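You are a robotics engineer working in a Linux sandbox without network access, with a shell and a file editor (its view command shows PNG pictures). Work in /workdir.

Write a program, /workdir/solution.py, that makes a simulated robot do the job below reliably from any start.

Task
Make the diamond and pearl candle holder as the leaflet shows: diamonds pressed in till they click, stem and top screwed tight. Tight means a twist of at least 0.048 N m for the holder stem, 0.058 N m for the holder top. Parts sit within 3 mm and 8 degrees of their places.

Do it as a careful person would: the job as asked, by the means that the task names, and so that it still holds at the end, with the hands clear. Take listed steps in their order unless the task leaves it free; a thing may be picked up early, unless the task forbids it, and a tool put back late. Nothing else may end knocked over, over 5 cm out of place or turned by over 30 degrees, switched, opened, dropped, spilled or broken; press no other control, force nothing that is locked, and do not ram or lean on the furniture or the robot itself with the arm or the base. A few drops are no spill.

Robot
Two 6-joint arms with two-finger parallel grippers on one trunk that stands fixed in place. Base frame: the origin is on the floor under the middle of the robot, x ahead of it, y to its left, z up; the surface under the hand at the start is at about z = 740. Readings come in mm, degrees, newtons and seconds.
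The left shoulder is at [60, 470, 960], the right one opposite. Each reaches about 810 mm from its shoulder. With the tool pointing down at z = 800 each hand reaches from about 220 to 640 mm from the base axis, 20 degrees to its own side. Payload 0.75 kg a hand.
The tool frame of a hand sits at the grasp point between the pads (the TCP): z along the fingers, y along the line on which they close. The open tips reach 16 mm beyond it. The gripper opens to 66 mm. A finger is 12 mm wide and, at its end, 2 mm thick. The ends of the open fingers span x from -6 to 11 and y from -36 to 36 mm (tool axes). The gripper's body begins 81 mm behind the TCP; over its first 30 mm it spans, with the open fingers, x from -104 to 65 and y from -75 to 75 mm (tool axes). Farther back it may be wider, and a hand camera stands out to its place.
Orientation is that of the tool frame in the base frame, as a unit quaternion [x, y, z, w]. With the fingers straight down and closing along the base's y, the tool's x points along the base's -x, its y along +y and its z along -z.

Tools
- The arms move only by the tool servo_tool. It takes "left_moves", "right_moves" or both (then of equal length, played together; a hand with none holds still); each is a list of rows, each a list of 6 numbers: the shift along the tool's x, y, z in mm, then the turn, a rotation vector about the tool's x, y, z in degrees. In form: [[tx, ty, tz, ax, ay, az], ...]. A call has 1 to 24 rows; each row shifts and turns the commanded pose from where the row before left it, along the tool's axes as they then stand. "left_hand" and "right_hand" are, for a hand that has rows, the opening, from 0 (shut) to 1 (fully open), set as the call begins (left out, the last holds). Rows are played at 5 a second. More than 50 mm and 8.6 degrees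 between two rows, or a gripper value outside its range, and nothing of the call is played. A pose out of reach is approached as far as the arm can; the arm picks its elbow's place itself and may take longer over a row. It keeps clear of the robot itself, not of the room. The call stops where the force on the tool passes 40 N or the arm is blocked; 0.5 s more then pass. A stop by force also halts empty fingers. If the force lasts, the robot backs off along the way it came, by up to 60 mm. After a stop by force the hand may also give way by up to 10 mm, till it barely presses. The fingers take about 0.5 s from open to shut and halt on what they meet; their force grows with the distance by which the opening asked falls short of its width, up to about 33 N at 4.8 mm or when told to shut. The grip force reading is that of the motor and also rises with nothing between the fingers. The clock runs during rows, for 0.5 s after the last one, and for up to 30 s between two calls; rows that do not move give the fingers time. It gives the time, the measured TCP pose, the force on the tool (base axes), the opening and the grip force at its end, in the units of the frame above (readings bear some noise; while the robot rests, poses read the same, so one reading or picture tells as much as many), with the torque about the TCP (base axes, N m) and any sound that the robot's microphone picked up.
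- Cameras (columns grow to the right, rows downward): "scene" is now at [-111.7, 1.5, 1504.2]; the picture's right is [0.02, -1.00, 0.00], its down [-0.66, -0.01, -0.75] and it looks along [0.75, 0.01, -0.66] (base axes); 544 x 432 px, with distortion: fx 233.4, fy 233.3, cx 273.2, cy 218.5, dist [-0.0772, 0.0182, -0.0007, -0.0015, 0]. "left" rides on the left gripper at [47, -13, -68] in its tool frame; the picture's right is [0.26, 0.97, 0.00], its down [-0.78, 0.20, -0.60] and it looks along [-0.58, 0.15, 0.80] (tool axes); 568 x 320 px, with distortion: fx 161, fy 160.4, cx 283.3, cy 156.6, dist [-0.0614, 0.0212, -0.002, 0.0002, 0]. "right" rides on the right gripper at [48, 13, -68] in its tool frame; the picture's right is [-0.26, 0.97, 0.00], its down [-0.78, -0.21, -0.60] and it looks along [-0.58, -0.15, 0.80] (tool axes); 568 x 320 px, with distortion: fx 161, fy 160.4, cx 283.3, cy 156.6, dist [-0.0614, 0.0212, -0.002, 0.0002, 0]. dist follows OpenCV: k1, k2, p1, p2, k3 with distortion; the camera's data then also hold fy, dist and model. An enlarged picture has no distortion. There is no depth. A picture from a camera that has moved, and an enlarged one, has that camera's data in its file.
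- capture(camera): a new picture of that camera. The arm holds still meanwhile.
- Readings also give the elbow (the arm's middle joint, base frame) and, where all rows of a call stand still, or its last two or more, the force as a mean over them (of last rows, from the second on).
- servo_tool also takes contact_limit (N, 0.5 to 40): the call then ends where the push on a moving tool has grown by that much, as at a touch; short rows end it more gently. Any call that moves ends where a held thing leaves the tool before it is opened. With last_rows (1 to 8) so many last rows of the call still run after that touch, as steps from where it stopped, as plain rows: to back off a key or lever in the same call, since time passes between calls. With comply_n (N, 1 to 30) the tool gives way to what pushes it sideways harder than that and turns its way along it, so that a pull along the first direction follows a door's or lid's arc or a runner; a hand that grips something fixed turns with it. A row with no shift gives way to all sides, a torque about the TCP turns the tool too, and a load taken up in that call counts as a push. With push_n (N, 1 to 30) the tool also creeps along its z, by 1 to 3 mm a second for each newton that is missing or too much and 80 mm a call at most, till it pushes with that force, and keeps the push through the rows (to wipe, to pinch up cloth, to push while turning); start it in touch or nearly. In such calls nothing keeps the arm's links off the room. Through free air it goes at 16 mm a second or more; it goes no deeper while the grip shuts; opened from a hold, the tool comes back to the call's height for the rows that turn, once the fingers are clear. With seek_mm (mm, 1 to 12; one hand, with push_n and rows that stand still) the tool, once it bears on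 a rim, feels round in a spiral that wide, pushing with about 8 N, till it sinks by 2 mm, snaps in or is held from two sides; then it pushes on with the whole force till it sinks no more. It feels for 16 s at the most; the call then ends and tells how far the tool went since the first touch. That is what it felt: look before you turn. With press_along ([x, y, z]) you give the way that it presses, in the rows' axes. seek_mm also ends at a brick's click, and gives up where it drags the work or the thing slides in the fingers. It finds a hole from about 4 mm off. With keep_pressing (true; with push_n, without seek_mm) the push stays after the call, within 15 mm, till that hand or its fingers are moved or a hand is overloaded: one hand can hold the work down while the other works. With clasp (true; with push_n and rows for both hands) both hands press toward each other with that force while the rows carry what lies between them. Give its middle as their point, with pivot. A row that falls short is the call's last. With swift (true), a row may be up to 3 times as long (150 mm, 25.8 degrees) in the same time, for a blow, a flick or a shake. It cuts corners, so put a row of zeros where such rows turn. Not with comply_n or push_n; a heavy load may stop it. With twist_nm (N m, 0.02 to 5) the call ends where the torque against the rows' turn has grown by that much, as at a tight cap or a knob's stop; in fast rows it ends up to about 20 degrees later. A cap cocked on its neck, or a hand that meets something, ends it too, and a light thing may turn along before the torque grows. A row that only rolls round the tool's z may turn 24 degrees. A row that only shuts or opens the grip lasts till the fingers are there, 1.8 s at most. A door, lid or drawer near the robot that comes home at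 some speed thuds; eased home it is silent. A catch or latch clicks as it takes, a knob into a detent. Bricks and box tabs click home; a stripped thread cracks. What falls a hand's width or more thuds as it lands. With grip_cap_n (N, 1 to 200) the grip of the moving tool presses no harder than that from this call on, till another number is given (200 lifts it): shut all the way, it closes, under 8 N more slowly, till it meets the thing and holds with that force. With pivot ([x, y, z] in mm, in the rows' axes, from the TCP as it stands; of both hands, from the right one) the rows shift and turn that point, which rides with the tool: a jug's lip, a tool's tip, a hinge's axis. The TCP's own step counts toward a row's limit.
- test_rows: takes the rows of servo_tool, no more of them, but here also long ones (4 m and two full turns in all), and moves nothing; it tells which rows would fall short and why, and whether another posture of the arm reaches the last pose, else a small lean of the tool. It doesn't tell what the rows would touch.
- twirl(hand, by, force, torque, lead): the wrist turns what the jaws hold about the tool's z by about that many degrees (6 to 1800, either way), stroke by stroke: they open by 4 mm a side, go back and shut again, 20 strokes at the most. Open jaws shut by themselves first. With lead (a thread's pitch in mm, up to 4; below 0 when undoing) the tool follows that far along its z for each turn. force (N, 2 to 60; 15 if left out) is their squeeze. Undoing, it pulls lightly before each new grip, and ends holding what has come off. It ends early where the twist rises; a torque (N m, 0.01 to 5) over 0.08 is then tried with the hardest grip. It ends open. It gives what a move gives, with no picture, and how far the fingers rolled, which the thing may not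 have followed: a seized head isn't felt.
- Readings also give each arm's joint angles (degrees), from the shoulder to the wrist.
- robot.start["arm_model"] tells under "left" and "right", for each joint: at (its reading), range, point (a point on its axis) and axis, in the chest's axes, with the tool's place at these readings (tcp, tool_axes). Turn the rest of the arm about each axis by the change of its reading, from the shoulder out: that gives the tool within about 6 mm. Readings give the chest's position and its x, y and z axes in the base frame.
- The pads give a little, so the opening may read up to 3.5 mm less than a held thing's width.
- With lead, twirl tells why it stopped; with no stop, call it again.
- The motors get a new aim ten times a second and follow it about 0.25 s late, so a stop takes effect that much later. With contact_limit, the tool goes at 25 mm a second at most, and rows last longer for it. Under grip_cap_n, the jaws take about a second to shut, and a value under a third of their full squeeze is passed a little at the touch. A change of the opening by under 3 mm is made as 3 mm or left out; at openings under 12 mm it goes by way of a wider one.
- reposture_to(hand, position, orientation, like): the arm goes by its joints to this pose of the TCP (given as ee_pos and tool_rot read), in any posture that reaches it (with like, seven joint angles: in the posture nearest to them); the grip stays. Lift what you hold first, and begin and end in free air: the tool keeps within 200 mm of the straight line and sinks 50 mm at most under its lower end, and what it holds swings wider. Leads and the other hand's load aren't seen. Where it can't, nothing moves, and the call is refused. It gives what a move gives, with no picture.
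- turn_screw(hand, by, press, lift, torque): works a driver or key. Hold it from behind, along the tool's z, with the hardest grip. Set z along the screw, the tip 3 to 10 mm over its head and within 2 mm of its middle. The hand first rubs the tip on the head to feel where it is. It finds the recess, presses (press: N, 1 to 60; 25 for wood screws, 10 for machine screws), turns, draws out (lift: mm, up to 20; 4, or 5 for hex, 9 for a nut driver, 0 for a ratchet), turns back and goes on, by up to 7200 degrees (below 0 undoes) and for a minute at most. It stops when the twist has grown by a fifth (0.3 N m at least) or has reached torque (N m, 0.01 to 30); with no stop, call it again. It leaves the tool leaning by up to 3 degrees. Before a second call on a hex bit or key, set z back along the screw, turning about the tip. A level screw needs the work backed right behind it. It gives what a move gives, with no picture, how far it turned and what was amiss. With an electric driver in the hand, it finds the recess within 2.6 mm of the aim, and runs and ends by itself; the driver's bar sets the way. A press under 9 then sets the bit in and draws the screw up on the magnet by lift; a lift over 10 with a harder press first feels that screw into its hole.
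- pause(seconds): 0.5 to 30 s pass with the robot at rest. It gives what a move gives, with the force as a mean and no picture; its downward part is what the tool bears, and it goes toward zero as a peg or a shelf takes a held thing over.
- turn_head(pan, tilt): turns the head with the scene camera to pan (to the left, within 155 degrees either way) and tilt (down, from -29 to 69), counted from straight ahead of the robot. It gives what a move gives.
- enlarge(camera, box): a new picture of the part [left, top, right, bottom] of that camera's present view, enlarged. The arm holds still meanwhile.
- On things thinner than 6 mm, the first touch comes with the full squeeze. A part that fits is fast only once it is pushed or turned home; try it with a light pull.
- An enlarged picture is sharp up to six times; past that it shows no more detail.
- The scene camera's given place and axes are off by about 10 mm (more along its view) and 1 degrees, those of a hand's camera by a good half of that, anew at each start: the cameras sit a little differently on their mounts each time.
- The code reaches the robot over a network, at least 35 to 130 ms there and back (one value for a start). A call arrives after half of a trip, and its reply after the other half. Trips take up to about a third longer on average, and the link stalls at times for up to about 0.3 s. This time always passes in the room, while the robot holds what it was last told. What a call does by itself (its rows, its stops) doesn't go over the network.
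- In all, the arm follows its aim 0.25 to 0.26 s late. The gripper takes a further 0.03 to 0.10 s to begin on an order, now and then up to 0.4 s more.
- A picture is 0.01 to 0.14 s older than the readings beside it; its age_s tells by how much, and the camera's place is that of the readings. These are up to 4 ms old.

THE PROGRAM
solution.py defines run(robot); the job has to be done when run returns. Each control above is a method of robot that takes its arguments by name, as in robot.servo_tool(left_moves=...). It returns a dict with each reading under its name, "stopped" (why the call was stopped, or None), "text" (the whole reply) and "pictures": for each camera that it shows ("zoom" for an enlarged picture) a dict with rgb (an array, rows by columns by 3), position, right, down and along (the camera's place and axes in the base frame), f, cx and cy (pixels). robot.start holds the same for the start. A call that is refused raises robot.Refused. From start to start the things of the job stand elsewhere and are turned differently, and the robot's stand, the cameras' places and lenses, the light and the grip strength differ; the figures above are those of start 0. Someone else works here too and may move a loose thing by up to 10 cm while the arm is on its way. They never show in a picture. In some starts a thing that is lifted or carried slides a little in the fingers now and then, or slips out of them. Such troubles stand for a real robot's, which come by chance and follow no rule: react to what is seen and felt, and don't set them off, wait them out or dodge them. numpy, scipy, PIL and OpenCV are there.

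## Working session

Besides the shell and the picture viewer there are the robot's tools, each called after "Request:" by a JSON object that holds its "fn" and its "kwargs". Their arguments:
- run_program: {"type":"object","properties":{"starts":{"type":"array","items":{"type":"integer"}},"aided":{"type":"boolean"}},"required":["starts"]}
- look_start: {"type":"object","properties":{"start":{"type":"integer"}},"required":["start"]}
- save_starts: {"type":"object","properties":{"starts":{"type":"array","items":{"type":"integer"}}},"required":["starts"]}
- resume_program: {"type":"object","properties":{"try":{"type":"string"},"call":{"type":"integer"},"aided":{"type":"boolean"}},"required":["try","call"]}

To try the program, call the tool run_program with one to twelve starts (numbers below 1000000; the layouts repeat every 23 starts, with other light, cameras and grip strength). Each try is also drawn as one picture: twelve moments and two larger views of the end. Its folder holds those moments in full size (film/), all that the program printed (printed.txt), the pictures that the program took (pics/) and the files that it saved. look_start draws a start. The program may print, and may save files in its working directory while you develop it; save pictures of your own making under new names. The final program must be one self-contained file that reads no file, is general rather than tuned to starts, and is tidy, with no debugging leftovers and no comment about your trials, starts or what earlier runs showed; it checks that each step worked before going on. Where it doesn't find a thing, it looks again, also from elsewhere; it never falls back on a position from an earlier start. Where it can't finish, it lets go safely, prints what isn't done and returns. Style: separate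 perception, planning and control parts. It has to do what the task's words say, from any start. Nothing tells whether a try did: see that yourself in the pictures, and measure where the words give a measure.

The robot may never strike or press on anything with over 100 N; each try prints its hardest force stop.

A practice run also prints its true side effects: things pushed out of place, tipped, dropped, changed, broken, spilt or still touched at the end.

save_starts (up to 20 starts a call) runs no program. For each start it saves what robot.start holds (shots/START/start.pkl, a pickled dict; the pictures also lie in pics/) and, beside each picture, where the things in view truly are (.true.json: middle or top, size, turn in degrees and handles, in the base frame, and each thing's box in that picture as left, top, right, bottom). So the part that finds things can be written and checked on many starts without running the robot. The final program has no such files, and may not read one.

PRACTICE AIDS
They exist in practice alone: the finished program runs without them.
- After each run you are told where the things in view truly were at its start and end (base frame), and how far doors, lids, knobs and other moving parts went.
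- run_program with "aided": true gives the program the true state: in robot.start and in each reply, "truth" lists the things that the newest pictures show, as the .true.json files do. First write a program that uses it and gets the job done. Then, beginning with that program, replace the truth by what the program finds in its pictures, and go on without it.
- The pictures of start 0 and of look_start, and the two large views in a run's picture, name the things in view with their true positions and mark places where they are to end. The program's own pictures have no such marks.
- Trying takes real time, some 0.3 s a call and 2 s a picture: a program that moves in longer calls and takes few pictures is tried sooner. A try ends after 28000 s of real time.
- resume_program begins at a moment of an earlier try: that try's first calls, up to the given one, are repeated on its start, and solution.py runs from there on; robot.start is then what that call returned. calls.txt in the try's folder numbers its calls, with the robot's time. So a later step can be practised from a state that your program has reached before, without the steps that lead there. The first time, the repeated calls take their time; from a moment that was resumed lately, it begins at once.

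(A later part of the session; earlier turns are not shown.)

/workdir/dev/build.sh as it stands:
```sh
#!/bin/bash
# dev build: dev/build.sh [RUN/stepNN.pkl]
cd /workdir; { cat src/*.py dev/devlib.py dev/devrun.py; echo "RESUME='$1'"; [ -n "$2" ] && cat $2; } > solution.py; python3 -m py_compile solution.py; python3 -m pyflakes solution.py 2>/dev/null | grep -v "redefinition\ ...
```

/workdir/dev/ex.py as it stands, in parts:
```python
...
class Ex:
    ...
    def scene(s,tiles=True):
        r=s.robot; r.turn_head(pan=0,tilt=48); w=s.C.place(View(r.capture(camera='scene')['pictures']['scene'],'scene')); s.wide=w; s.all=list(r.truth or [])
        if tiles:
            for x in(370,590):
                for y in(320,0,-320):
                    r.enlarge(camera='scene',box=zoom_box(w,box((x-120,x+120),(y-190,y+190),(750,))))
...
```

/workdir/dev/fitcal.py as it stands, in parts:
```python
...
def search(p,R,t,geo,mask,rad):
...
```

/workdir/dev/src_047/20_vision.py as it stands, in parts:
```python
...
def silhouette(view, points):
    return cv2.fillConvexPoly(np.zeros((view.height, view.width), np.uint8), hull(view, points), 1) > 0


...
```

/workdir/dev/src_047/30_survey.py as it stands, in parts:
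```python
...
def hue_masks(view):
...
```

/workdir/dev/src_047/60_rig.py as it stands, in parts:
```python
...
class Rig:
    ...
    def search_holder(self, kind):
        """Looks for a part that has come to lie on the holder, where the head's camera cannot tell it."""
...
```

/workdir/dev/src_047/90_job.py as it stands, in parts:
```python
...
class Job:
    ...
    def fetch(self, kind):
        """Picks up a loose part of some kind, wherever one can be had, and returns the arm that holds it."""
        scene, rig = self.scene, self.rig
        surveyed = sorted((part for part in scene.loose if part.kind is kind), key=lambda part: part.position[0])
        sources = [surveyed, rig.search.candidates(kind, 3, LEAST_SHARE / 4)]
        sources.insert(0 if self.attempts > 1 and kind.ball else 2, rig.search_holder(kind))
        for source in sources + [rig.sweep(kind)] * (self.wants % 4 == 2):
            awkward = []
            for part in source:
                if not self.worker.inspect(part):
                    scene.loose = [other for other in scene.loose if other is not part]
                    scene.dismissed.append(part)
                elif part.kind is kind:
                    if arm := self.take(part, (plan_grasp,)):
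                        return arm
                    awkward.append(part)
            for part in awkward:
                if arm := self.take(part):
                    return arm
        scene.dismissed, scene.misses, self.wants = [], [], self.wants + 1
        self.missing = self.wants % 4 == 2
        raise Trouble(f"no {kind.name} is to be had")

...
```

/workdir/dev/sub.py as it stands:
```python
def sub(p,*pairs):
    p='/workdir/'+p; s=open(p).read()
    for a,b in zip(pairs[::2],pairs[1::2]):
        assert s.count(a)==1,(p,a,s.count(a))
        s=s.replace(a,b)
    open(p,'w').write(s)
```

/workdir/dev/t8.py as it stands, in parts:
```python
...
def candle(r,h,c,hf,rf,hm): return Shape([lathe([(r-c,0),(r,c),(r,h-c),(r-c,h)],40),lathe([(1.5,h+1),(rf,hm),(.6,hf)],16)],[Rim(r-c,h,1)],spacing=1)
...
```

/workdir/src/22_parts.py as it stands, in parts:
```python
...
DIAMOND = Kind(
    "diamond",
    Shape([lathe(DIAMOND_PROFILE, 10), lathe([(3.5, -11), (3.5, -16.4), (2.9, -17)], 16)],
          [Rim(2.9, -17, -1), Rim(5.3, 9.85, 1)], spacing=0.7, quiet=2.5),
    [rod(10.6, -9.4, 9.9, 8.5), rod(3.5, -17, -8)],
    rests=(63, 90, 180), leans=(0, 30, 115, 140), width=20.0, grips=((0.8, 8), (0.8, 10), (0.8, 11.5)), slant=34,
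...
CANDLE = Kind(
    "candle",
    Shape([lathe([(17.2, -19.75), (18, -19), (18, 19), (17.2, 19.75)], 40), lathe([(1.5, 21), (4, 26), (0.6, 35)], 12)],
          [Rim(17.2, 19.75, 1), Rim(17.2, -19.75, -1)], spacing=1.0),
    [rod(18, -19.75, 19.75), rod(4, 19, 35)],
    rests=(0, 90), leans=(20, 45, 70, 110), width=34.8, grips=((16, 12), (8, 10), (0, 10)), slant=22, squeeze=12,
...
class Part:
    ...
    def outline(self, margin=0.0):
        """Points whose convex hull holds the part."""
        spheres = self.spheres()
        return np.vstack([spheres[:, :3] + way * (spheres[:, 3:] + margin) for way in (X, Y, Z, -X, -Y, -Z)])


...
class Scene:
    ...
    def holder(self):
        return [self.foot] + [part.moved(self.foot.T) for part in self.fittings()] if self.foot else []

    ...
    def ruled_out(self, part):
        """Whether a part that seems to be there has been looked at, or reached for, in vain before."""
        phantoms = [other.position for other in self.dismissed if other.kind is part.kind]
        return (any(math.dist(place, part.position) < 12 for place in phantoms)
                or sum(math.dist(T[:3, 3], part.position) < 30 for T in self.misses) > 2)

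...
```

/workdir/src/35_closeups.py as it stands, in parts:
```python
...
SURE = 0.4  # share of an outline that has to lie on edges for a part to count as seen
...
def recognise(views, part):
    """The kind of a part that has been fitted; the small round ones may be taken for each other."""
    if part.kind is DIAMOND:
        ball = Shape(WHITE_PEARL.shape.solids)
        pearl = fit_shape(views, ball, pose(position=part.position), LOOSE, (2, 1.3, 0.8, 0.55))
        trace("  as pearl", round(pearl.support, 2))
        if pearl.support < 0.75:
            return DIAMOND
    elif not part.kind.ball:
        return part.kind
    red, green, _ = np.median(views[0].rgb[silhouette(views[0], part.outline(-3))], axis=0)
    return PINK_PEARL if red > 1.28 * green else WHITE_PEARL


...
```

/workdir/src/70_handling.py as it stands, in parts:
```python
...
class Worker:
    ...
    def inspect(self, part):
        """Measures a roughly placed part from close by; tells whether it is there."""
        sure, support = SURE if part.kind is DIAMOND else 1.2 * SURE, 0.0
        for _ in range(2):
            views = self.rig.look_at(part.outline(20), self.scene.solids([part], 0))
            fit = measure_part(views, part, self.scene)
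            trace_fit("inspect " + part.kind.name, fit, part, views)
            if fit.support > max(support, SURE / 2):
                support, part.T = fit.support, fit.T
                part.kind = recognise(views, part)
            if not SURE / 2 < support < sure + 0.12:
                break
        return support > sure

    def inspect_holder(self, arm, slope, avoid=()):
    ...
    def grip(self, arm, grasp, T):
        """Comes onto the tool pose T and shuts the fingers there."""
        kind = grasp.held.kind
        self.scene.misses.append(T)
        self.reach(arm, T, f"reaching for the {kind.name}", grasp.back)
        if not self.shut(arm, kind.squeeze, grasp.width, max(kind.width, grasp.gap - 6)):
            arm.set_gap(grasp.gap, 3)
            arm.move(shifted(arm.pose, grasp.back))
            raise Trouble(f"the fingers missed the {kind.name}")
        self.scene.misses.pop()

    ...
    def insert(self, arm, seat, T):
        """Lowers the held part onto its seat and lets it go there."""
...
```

```bash
cd /workdir; python3 - <<'E'
import re,glob,collections
C=collections.defaultdict(list)
for o in glob.glob('runs/04[0-9]*/o.txt')+glob.glob('runs/03[79]*/o.txt'):
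    L=open(o).read().split('\n')
    for a,b in zip(L,L[1:]):
        m=re.search(r'reach reaching for the (.*?) \[',a); k=re.search(r'shut (\S+)',b)
        if m and k: C[m[1]].append(float(k[1]))
for k,v in C.items(): v=sorted(v); print(k,len(v),v[:3],v[-5:])
E
awk '$2=="real" && $1=="candle"{m=($5>$6)?$5:$6; print m,$0}' /tmp/hue.txt | sort -n | head -4; awk '$2=="PHANTOM" && $1=="candle"{m=($5>$6)?$5:$6; print m,$0}' /tmp/hue.txt | sort -nr | head -3
python3 - <<'E'
exec(open('/workdir/dev/sub.py').read())
sub('src/35_closeups.py','''    """The kind of a part that has been fitted; the small round ones may be taken for each other."""
    if part.kind is DIAMOND:''','''    """The kind of a fitted part, or None: the round ones may be taken for each other, and the cup for the candle."""
    if part.kind is CANDLE:
        purple = max(hue_masks(view)["purple"][silhouette(view, part.outline(-3))].mean() for view in views)
        return CANDLE if purple > 0.08 else None
    if part.kind is DIAMOND:''')
sub('src/70_handling.py','''            if fit.support > max(support, SURE / 2):
                support, part.T = fit.support, fit.T
                part.kind = recognise(views, part)
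''','''            if fit.support > max(support, SURE / 2) and (kind := recognise(views, Part(part.kind, fit.T))):
                support, part.kind, part.T = fit.support, kind, fit.T
''','''        return support > sure
''','''        return support > sure and not self.scene.ruled_out(part)
''','grasp.width, max(kind.width, grasp.gap - 6)):','grasp.width, max(kind.width, grasp.gap - 6 if kind.ball else 0)):')
sub('src/22_parts.py','''        """Whether a part that seems to be there has been looked at, or reached for, in vain before."""
        phantoms = [other.position for other in self.dismissed if other.kind is part.kind]
''','''        """Whether what seems a loose part is a mounted one, or has been looked at or reached for in vain before."""
        phantoms = [other.position for other in self.dismissed if other.kind is part.kind]
        phantoms += [other.position for other in self.holder() if other.kind.ball]
''')
sub('src/90_job.py','''        sources.insert(0 if self.attempts > 1 and kind.ball else 2, rig.search_holder(kind))
''','''        if self.attempts > 1:
            sources.insert(0 if kind.ball else 2, rig.search_holder(kind))
''')
E
grep -n "def silhouette" -A8 src/20_vision.py
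```

```text
holder foot 59 [16.3, 16.3, 16.4] [17.4, 17.4, 17.4, 17.4, 17.4]
diamond 628 [5.5, 5.5, 5.9] [26.7, 26.7, 26.8, 26.9, 26.9]
holder stem 370 [6.4, 6.4, 6.4] [16.7, 16.7, 16.7, 16.7, 16.7]
white pearl 139 [21.3, 21.3, 21.3] [22.4, 22.4, 22.4, 22.4, 22.4]
pink pearl 64 [21.3, 21.3, 21.4] [22.4, 22.4, 22.4, 22.4, 26.9]
holder top 346 [44.0, 44.0, 44.0] [45.2, 45.2, 45.2, 45.3, 45.3]
pearl band 59 [55.4, 55.4, 55.4] [56.4, 56.4, 56.4, 56.4, 56.4]
candle 73 [0.0, 0.0, 4.7] [35.1, 35.1, 35.1, 35.1, 45.1]
0.29 candle real inspect 0.69 0.19 0.29 041_start27 966
0.32 candle real inspect 0.65 0.06 0.32 042_start50 863
0.33 candle real inspect 0.75 0.12 0.33 037_start19 763
0.40 candle real inspect 0.74 0.40 0.14 042_start32 801
0.00 candle PHANTOM onholder 0.58 0.00 0.00 041_start29 884
0.00 candle PHANTOM onholder 0.57 0.00 0.00 041_start29 915
0.00 candle PHANTOM onholder 0.56 0.00 0.00 041_start29 979
131:def silhouette(view, points):
132-    return cv2.fillConvexPoly(np.zeros((view.height, view.width), np.uint8), hull(view, points), 1) > 0
133-
134-
135-@dataclass
136-class Rim:
137-    """A circular edge about a body's z axis, seen from above (`face` 1), below (-1) or both (0)."""
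138-
139-    radius: float
```

```bash
cd /workdir; dev/build.sh 049_start52/step13.pkl; tail -1 solution.py
```

```text
RESUME='049_start52/step13.pkl'
```

Request:
{"fn": "resume_program", "kwargs": {"try": "049_start52", "call": 765, "aided": true}}

```text
start 52: the program ran to its end; ended at 1536 s after 59 calls; force stops 0; side effects: none; picture: runs/050_start52/film.png
truly, at the start (base frame, mm): holder foot middle [465.0, -73.0, 749.0], turned 36.0 degrees; large white pearl middle [546.0, -278.0, 762.0], turned 90.0 degrees; large pink pearl middle [501.0, -348.0, 762.0], turned 177.0 degrees; large white pearl middle [463.0, -314.0, 762.0], turned 79.0 degrees; pearl band middle [448.0, -452.0, 747.0], turned 158.0 degrees; votive candle middle [523.0, -426.0, 767.0], turned 3.0 degrees; large diamond middle [467.0, 270.0, 750.0], turned -50.0 degrees; large diamond middle [486.0, 17.0, 753.0], turned -74.0 degrees; large diamond middle [609.0, 30.0, 750.0], turned 32.0 degrees; large diamond middle [515.0, 305.0, 750.0], turned 99.0 degrees; large diamond middle [515.0, 120.0, 761.0], turned -90.0 degrees; large diamond middle [590.0, -119.0, 750.0], turned -101.0 degrees; holder stem middle [575.0, 120.0, 793.0], turned -90.0 degrees; holder top middle [575.0, -222.0, 776.0], turned -179.0 degrees; diamond stand middle [520.0, 120.0, 747.0], turned -90.0 degrees; pearl stand middle [535.0, -300.0, 750.0], turned -90.0 degrees
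truly, at the end (base frame, mm): holder foot middle [340.0, -10.0, 749.0], turned 37.0 degrees; large white pearl middle [340.0, -11.0, 820.0], turned 125.0 degrees; large pink pearl middle [340.0, -10.0, 799.0], turned -161.0 degrees; large white pearl middle [340.0, -10.0, 778.0], turned 100.0 degrees; pearl band middle [340.0, -11.0, 857.0], turned 87.0 degrees; votive candle middle [340.0, -11.0, 878.0], turned -81.0 degrees; large diamond middle [344.0, -41.0, 763.0], turned 88.0 degrees; large diamond middle [368.0, -22.0, 763.0], turned -106.0 degrees; large diamond middle [311.0, 2.0, 763.0], turned -44.0 degrees; large diamond middle [364.0, 9.0, 763.0], turned 62.0 degrees; large diamond middle [315.0, -29.0, 763.0], turned -107.0 degrees; large diamond middle [336.0, 20.0, 763.0], turned -144.0 degrees; holder stem middle [340.0, -10.0, 794.0], turned -110.0 degrees; holder top middle [340.0, -10.0, 854.0], turned -135.0 degrees; pearl stand middle [535.0, -300.0, 750.0], turned -90.0 degrees
Trying again: no candle is to be had
The candle holder is made.
```

```bash
cd /workdir; python3 dev/final.py; cp solution.py dev/final_051.py; cp -r src dev/src_051; md5sum solution.py; python3 -m pyflakes solution.py; grep -n "trace\|open(" solution.py | head; awk 'length>120' solution.py | wc -l; wc -l solution.py
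```

```text
2888 lines
317f36103f4486efc3f34c49bb089d28  solution.py
0
2887 solution.py
python3.13: No module named pyflakes
```

Request:
{"fn": "run_program", "kwargs": {"starts": [72,76,77,85,43,44,45,98]}}

```text
start 72: the program ran to its end; ended at 1317 s after 734 calls; force stops 0; side effects: none; picture: runs/051_start72/film.png
truly, at the start (base frame, mm): holder foot middle [469.0, -4.0, 749.0], turned -172.0 degrees; large white pearl middle [493.0, -123.0, 762.0], turned -108.0 degrees; large pink pearl middle [587.0, -206.0, 762.0], turned -138.0 degrees; large white pearl middle [483.0, -356.0, 750.0], turned 44.0 degrees; pearl band middle [584.0, -313.0, 755.0], turned 134.0 degrees; votive candle middle [506.0, -267.0, 779.0], turned 104.0 degrees; large diamond middle [599.0, 356.0, 749.0], turned -87.0 degrees; large diamond middle [465.0, 220.0, 761.0], turned -90.0 degrees; large diamond middle [465.0, 168.0, 761.0], turned -90.0 degrees; large diamond middle [457.0, 335.0, 749.0], turned 53.0 degrees; large diamond middle [626.0, 168.0, 753.0], turned -34.0 degrees; large diamond middle [515.0, 168.0, 761.0], turned -90.0 degrees; holder stem middle [575.0, 220.0, 793.0], turned -90.0 degrees; holder top middle [520.0, 107.0, 764.0], turned -113.0 degrees; pearl stand middle [535.0, -203.0, 750.0], turned -85.0 degrees; diamond stand middle [520.0, 220.0, 747.0], turned -90.0 degrees
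truly, at the end (base frame, mm): holder foot middle [343.0, 2.0, 749.0], turned -165.0 degrees; large white pearl middle [343.0, 2.0, 820.0], turned -155.0 degrees; large pink pearl middle [343.0, 2.0, 799.0], turned -96.0 degrees; large white pearl middle [343.0, 2.0, 778.0], turned -59.0 degrees; pearl band middle [343.0, 2.0, 857.0], turned -74.0 degrees; votive candle middle [343.0, 2.0, 878.0], turned 73.0 degrees; large diamond middle [351.0, 32.0, 763.0], turned -114.0 degrees; large diamond middle [373.0, 10.0, 763.0], turned 180.0 degrees; large diamond middle [335.0, -28.0, 763.0], turned 173.0 degrees; large diamond middle [365.0, -20.0, 763.0], turned -6.0 degrees; large diamond middle [321.0, 24.0, 763.0], turned -139.0 degrees; large diamond middle [313.0, -6.0, 763.0], turned -95.0 degrees; holder stem middle [343.0, 2.0, 794.0], turned -148.0 degrees; holder top middle [343.0, 2.0, 854.0], turned -95.0 degrees; diamond stand middle [520.0, 220.0, 747.0], turned -90.0 degrees; pearl stand middle [535.0, -203.0, 750.0], turned -85.0 degrees
The candle holder is made.

start 76: the program ran to its end; ended at 1567 s after 864 calls; force stops 0; side effects: none; picture: runs/051_start76/film.png
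truly, at the start (base frame, mm): holder foot middle [504.0, -50.0, 749.0], turned -90.0 degrees; large white pearl middle [465.0, -158.0, 762.0], turned 127.0 degrees; large pink pearl middle [520.0, -259.0, 762.0], turned 60.0 degrees; large white pearl middle [452.0, -254.0, 762.0], turned 163.0 degrees; pearl band middle [604.0, -348.0, 759.0], turned -104.0 degrees; votive candle middle [454.0, -396.0, 758.0], turned -179.0 degrees; large diamond middle [438.0, 305.0, 750.0], turned 150.0 degrees; large diamond middle [410.0, 149.0, 753.0], turned -149.0 degrees; large diamond middle [465.0, 118.0, 761.0], turned -90.0 degrees; large diamond middle [486.0, 312.0, 750.0], turned 67.0 degrees; large diamond middle [515.0, 170.0, 761.0], turned -90.0 degrees; large diamond middle [543.0, 47.0, 750.0], turned 117.0 degrees; holder stem middle [575.0, 170.0, 793.0], turned -90.0 degrees; holder top middle [535.0, -154.0, 776.0], turned 155.0 degrees; diamond stand middle [520.0, 170.0, 747.0], turned -90.0 degrees; pearl stand middle [535.0, -250.0, 750.0], turned -90.0 degrees
truly, at the end (base frame, mm): holder foot middle [351.0, -5.0, 749.0], turned -85.0 degrees; large white pearl middle [350.0, -5.0, 820.0], turned 105.0 degrees; large pink pearl middle [351.0, -4.0, 799.0], turned 102.0 degrees; large white pearl middle [352.0, -4.0, 778.0], turned 180.0 degrees; pearl band middle [352.0, -4.0, 857.0], turned 113.0 degrees; votive candle middle [351.0, -4.0, 877.0], turned -168.0 degrees; large diamond middle [379.0, -18.0, 763.0], turned 68.0 degrees; large diamond middle [354.0, -36.0, 763.0], turned 105.0 degrees; large diamond middle [326.0, -23.0, 763.0], turned -60.0 degrees; large diamond middle [376.0, 13.0, 763.0], turned 62.0 degrees; large diamond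 middle [323.0, 8.0, 763.0], turned -163.0 degrees; large diamond middle [348.0, 26.0, 763.0], turned -165.0 degrees; holder stem middle [351.0, -5.0, 794.0], turned -125.0 degrees; holder top middle [351.0, -5.0, 854.0], turned 105.0 degrees; pearl stand middle [538.0, -248.0, 750.0], turned -91.0 degrees
Trying again: the pearl band does not go into its place
The candle holder is made.

start 77: the program ran to its end; ended at 1599 s after 840 calls; force stops 0; side effects: none; picture: runs/051_start77/film.png
truly, at the start (base frame, mm): holder foot middle [512.0, -13.0, 749.0], turned 90.0 degrees; large white pearl middle [647.0, -191.0, 750.0], turned -86.0 degrees; large pink pearl middle [508.0, -303.0, 762.0], turned -15.0 degrees; large white pearl middle [600.0, -383.0, 750.0], turned 141.0 degrees; pearl band middle [443.0, -361.0, 754.0], turned -73.0 degrees; votive candle middle [516.0, -408.0, 767.0], turned 157.0 degrees; large diamond middle [602.0, 287.0, 750.0], turned -83.0 degrees; large diamond middle [407.0, 227.0, 749.0], turned 176.0 degrees; large diamond middle [613.0, 156.0, 753.0], turned -30.0 degrees; large diamond middle [494.0, 314.0, 750.0], turned -156.0 degrees; large diamond middle [454.0, 67.0, 753.0], turned -92.0 degrees; large diamond middle [595.0, 40.0, 750.0], turned 103.0 degrees; holder stem middle [575.0, 170.0, 793.0], turned -90.0 degrees; holder top middle [570.0, -152.0, 776.0], turned -44.0 degrees; diamond stand middle [520.0, 170.0, 747.0], turned -90.0 degrees; pearl stand middle [535.0, -250.0, 750.0], turned -90.0 degrees
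truly, at the end (base frame, mm): holder foot middle [343.0, -6.0, 749.0], turned 110.0 degrees; large pink pearl middle [343.0, -6.0, 799.0], turned 16.0 degrees; large white pearl middle [344.0, -6.0, 778.0], turned 69.0 degrees; pearl band middle [344.0, -6.0, 857.0], turned 121.0 degrees; votive candle middle [344.0, -7.0, 878.0], turned 86.0 degrees; large diamond middle [313.0, 0.0, 763.0], turned 76.0 degrees; large diamond middle [354.0, -35.0, 763.0], turned -36.0 degrees; large diamond middle [333.0, 23.0, 763.0], turned -122.0 degrees; large diamond middle [323.0, -29.0, 763.0], turned 148.0 degrees; large diamond middle [374.0, -11.0, 763.0], turned -110.0 degrees; large diamond middle [363.0, 18.0, 763.0], turned 62.0 degrees; holder stem middle [343.0, -6.0, 794.0], turned -167.0 degrees; holder top middle [343.0, -6.0, 854.0], turned 32.0 degrees; pearl stand middle [535.0, -250.0, 750.0], turned -90.0 degrees; diamond stand middle [519.0, 170.0, 747.0], turned -90.0 degrees
Trying again: reaching for the holder stem: something is in the way
The candle holder is made.

start 85: the program ran to its end; ended at 1569 s after 874 calls; force stops 0; side effects: none; picture: runs/051_start85/film.png
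truly, at the start (base frame, mm): holder foot middle [568.0, -83.0, 749.0], turned 57.0 degrees; large white pearl middle [538.0, -212.0, 762.0], turned -141.0 degrees; large pink pearl middle [482.0, -447.0, 750.0], turned -85.0 degrees; large white pearl middle [559.0, -311.0, 762.0], turned -125.0 degrees; pearl band middle [488.0, -378.0, 756.0], turned -161.0 degrees; votive candle middle [611.0, -452.0, 767.0], turned -165.0 degrees; large diamond middle [460.0, 131.0, 754.0], turned -162.0 degrees; large diamond middle [515.0, 120.0, 761.0], turned -90.0 degrees; large diamond middle [426.0, 86.0, 750.0], turned 63.0 degrees; large diamond middle [580.0, 290.0, 750.0], turned -21.0 degrees; large diamond middle [687.0, 126.0, 750.0], turned -77.0 degrees; large diamond middle [565.0, 68.0, 761.0], turned -90.0 degrees; holder stem middle [625.0, 120.0, 793.0], turned -90.0 degrees; holder top middle [615.0, -212.0, 776.0], turned -68.0 degrees; diamond stand middle [570.0, 120.0, 747.0], turned -90.0 degrees; pearl stand middle [584.0, -298.0, 750.0], turned -93.0 degrees
truly, at the end (base frame, mm): holder foot middle [347.0, -14.0, 749.0], turned 58.0 degrees; large white pearl middle [347.0, -15.0, 778.0], turned -102.0 degrees; pearl band middle [347.0, -14.0, 857.0], turned 37.0 degrees; votive candle middle [347.0, -14.0, 878.0], turned -101.0 degrees; large diamond middle [378.0, -15.0, 763.0], turned -29.0 degrees; large diamond middle [331.0, -40.0, 763.0], turned -30.0 degrees; large diamond middle [362.0, -41.0, 763.0], turned 83.0 degrees; large diamond middle [333.0, 13.0, 763.0], turned 37.0 degrees; large diamond middle [316.0, -13.0, 763.0], turned 94.0 degrees; large diamond middle [364.0, 12.0, 763.0], turned -178.0 degrees; holder stem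 middle [347.0, -14.0, 794.0], turned -144.0 degrees; holder top middle [347.0, -14.0, 854.0], turned 39.0 degrees; pearl stand middle [584.0, -298.0, 750.0], turned -93.0 degrees
The candle holder is made.

start 43: the program ran to its end; ended at 1660 s after 914 calls; force stops 0; side effects: none; picture: runs/051_start43/film.png
truly, at the start (base frame, mm): holder foot middle [471.0, 5.0, 749.0], turned 3.0 degrees; large white pearl middle [462.0, -138.0, 750.0], turned -46.0 degrees; large pink pearl middle [524.0, -388.0, 751.0], turned -93.0 degrees; large white pearl middle [545.0, -393.0, 750.0], turned -139.0 degrees; pearl band middle [430.0, -400.0, 747.0], turned 108.0 degrees; votive candle middle [482.0, -297.0, 779.0], turned 63.0 degrees; large diamond middle [432.0, 258.0, 750.0], turned 3.0 degrees; large diamond middle [389.0, 192.0, 750.0], turned -56.0 degrees; large diamond middle [465.0, 118.0, 761.0], turned -90.0 degrees; large diamond middle [454.0, 306.0, 750.0], turned 72.0 degrees; large diamond middle [618.0, 117.0, 749.0], turned -44.0 degrees; large diamond middle [570.0, 5.0, 750.0], turned 134.0 degrees; holder stem middle [575.0, 170.0, 793.0], turned -90.0 degrees; holder top middle [563.0, -164.0, 776.0], turned -114.0 degrees; diamond stand middle [520.0, 170.0, 747.0], turned -90.0 degrees; pearl stand middle [535.0, -250.0, 750.0], turned -90.0 degrees
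truly, at the end (base frame, mm): holder foot middle [341.0, 6.0, 749.0], turned 2.0 degrees; large white pearl middle [341.0, 5.0, 778.0], turned -128.0 degrees; large pink pearl middle [341.0, 5.0, 799.0], turned 80.0 degrees; large white pearl middle [341.0, 6.0, 820.0], turned -82.0 degrees; pearl band middle [341.0, 6.0, 857.0], turned 94.0 degrees; votive candle middle [342.0, 6.0, 878.0], turned 105.0 degrees; large diamond middle [372.0, 7.0, 763.0], turned 96.0 degrees; large diamond middle [357.0, -21.0, 763.0], turned 55.0 degrees; large diamond middle [356.0, 33.0, 763.0], turned -138.0 degrees; large diamond middle [326.0, -22.0, 763.0], turned -175.0 degrees; large diamond middle [325.0, 32.0, 763.0], turned 104.0 degrees; large diamond middle [310.0, 5.0, 763.0], turned 50.0 degrees; holder stem middle [341.0, 6.0, 794.0], turned -120.0 degrees; holder top middle [341.0, 6.0, 854.0], turned -46.0 degrees; pearl stand middle [535.0, -250.0, 750.0], turned -90.0 degrees
Trying again: reaching for the diamond: something is in the way
The candle holder is made.

start 44: the program ran to its end; ended at 1352 s after 734 calls; force stops 0; side effects: none; picture: runs/051_start44/film.png
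truly, at the start (base frame, mm): holder foot middle [539.0, 56.0, 749.0], turned -81.0 degrees; large white pearl middle [505.0, -177.0, 762.0], turned -16.0 degrees; large pink pearl middle [592.0, -316.0, 750.0], turned -33.0 degrees; large white pearl middle [550.0, -296.0, 762.0], turned 3.0 degrees; pearl band middle [569.0, -215.0, 759.0], turned -90.0 degrees; votive candle middle [492.0, -346.0, 767.0], turned -105.0 degrees; large diamond middle [531.0, 343.0, 750.0], turned 74.0 degrees; large diamond middle [465.0, 220.0, 761.0], turned -90.0 degrees; large diamond middle [465.0, 168.0, 761.0], turned -90.0 degrees; large diamond middle [580.0, 349.0, 750.0], turned -101.0 degrees; large diamond middle [424.0, 132.0, 750.0], turned -86.0 degrees; large diamond middle [515.0, 168.0, 761.0], turned -90.0 degrees; holder stem middle [575.0, 220.0, 793.0], turned -90.0 degrees; holder top middle [518.0, -63.0, 764.0], turned 150.0 degrees; diamond stand middle [520.0, 220.0, 747.0], turned -90.0 degrees; pearl stand middle [521.0, -201.0, 750.0], turned -89.0 degrees
truly, at the end (base frame, mm): holder foot middle [345.0, -2.0, 749.0], turned -99.0 degrees; large white pearl middle [346.0, -1.0, 778.0], turned 26.0 degrees; large pink pearl middle [346.0, -1.0, 799.0], turned -21.0 degrees; pearl band middle [345.0, -2.0, 857.0], turned -63.0 degrees; votive candle middle [345.0, -2.0, 878.0], turned -135.0 degrees; large diamond middle [350.0, 29.0, 763.0], turned 173.0 degrees; large diamond middle [340.0, -32.0, 763.0], turned -151.0 degrees; large diamond middle [374.0, 10.0, 763.0], turned -80.0 degrees; large diamond middle [321.0, 18.0, 763.0], turned 39.0 degrees; large diamond middle [369.0, -21.0, 763.0], turned 71.0 degrees; large diamond middle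 [316.0, -13.0, 763.0], turned -83.0 degrees; holder stem middle [345.0, -2.0, 794.0], turned -125.0 degrees; holder top middle [345.0, -2.0, 854.0], turned -145.0 degrees; diamond stand middle [520.0, 221.0, 747.0], turned -90.0 degrees; pearl stand middle [521.0, -201.0, 750.0], turned -89.0 degrees
The candle holder is made.

start 45: the program ran to its end; ended at 1541 s after 823 calls; force stops 0; side effects: none; picture: runs/051_start45/film.png
truly, at the start (base frame, mm): holder foot middle [468.0, 2.0, 749.0], turned -146.0 degrees; large white pearl middle [411.0, -59.0, 752.0], turned 177.0 degrees; large pink pearl middle [603.0, -316.0, 750.0], turned 131.0 degrees; large white pearl middle [485.0, -345.0, 750.0], turned -163.0 degrees; pearl band middle [430.0, -193.0, 757.0], turned 36.0 degrees; votive candle middle [511.0, -205.0, 779.0], turned 111.0 degrees; large diamond middle [528.0, 387.0, 750.0], turned -177.0 degrees; large diamond middle [617.0, 298.0, 749.0], turned 31.0 degrees; large diamond middle [411.0, 227.0, 753.0], turned -150.0 degrees; large diamond middle [443.0, 371.0, 750.0], turned -170.0 degrees; large diamond middle [515.0, 220.0, 761.0], turned -90.0 degrees; large diamond middle [584.0, 26.0, 750.0], turned -130.0 degrees; holder stem middle [575.0, 220.0, 793.0], turned -90.0 degrees; holder top middle [591.0, -60.0, 764.0], turned -88.0 degrees; diamond stand middle [520.0, 220.0, 747.0], turned -90.0 degrees; pearl stand middle [535.0, -200.0, 750.0], turned -90.0 degrees
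truly, at the end (base frame, mm): holder foot middle [347.0, 0.0, 749.0], turned -152.0 degrees; large white pearl middle [348.0, 0.0, 778.0], turned -78.0 degrees; large pink pearl middle [347.0, -1.0, 799.0], turned 146.0 degrees; pearl band middle [348.0, 0.0, 857.0], turned 82.0 degrees; votive candle middle [348.0, 2.0, 878.0], turned 62.0 degrees; large diamond middle [320.0, -14.0, 763.0], turned 84.0 degrees; large diamond middle [321.0, 17.0, 763.0], turned -27.0 degrees; large diamond middle [374.0, -17.0, 763.0], turned -39.0 degrees; large diamond middle [346.0, -31.0, 763.0], turned 158.0 degrees; large diamond middle [375.0, 14.0, 763.0], turned -137.0 degrees; large diamond middle [349.0, 31.0, 763.0], turned -151.0 degrees; holder stem middle [347.0, 0.0, 794.0], turned -122.0 degrees; holder top middle [347.0, 0.0, 854.0], turned 1.0 degrees; diamond stand middle [520.0, 220.0, 747.0], turned -90.0 degrees; pearl stand middle [535.0, -200.0, 750.0], turned -90.0 degrees
Trying again: the holder top does not go into its place
The candle holder is made.

start 98: the program ran to its end; ended at 1462 s after 809 calls; force stops 0; side effects: none; picture: runs/051_start98/film.png
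truly, at the start (base frame, mm): holder foot middle [466.0, -73.0, 749.0], turned 36.0 degrees; large white pearl middle [546.0, -278.0, 762.0], turned 90.0 degrees; large pink pearl middle [501.0, -348.0, 762.0], turned 177.0 degrees; large white pearl middle [463.0, -314.0, 762.0], turned 79.0 degrees; pearl band middle [448.0, -452.0, 747.0], turned 158.0 degrees; votive candle middle [523.0, -426.0, 767.0], turned 3.0 degrees; large diamond middle [467.0, 271.0, 750.0], turned -50.0 degrees; large diamond middle [486.0, 17.0, 753.0], turned -74.0 degrees; large diamond middle [609.0, 30.0, 750.0], turned 32.0 degrees; large diamond middle [515.0, 305.0, 750.0], turned 99.0 degrees; large diamond middle [515.0, 120.0, 761.0], turned -90.0 degrees; large diamond middle [590.0, -118.0, 750.0], turned -101.0 degrees; holder stem middle [575.0, 120.0, 793.0], turned -90.0 degrees; holder top middle [575.0, -222.0, 776.0], turned -179.0 degrees; pearl stand middle [535.0, -300.0, 750.0], turned -90.0 degrees; diamond stand middle [520.0, 120.0, 747.0], turned -90.0 degrees
truly, at the end (base frame, mm): holder foot middle [333.0, -7.0, 749.0], turned 41.0 degrees; large white pearl middle [333.0, -6.0, 820.0], turned 142.0 degrees; large pink pearl middle [332.0, -6.0, 799.0], turned -168.0 degrees; large white pearl middle [333.0, -7.0, 778.0], turned 121.0 degrees; pearl band middle [333.0, -7.0, 857.0], turned -128.0 degrees; votive candle middle [333.0, -6.0, 878.0], turned 57.0 degrees; large diamond middle [339.0, -37.0, 763.0], turned 72.0 degrees; large diamond middle [362.0, -17.0, 763.0], turned -107.0 degrees; large diamond middle [304.0, 3.0, 763.0], turned 0.0 degrees; large diamond middle [356.0, 14.0, 763.0], turned 68.0 degrees; large diamond middle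 [310.0, -27.0, 763.0], turned -123.0 degrees; large diamond middle [327.0, 24.0, 763.0], turned -176.0 degrees; holder stem middle [333.0, -7.0, 794.0], turned -139.0 degrees; holder top middle [333.0, -7.0, 854.0], turned -111.0 degrees; pearl stand middle [535.0, -300.0, 750.0], turned -90.0 degrees
The candle holder is made.
```

```bash
cd /workdir; python3 dev/t59.py /tmp/a.png 051_start77 051_start85 051_start44 051_start45; cat dev/t59.py
```

```text
# contact sheet of the last holder close-ups of some runs
import sys,glob,cv2,numpy as np
rows=[]
for d in sys.argv[2:]:
    fs=sorted(glob.glob(f'runs/{d}/pics/*_zoom.png'),key=lambda f:int(f.split('/')[-1].split('_')[0]))
    im=cv2.imread(fs[-2]); im=cv2.resize(im,(640,360)); cv2.putText(im,d,(5,20),0,.6,(0,255,255),2); rows.append(im)
while len(rows)%2: rows.append(rows[0]*0)
cv2.imwrite(sys.argv[1],np.vstack([np.hstack(rows[i:i+2]) for i in range(0,len(rows),2)]))
```

View /tmp/a.png

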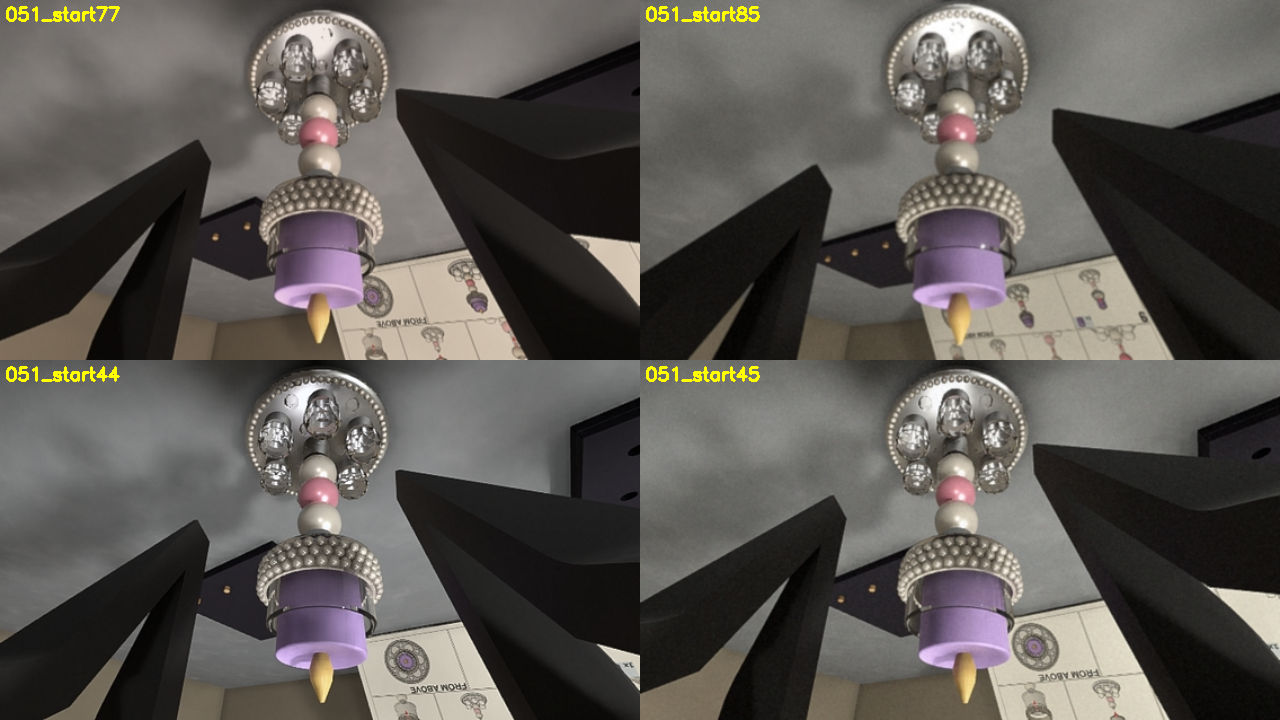

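```bash
cd /workdir && md5sum solution.py dev/final_051.py && wc -l solution.py && ls
```

```text
317f36103f4486efc3f34c49bb089d28  solution.py
317f36103f4486efc3f34c49bb089d28  dev/final_051.py
2887 solution.py
__pycache__
dev
pics
runs
shots
solution.py
src
start0
```

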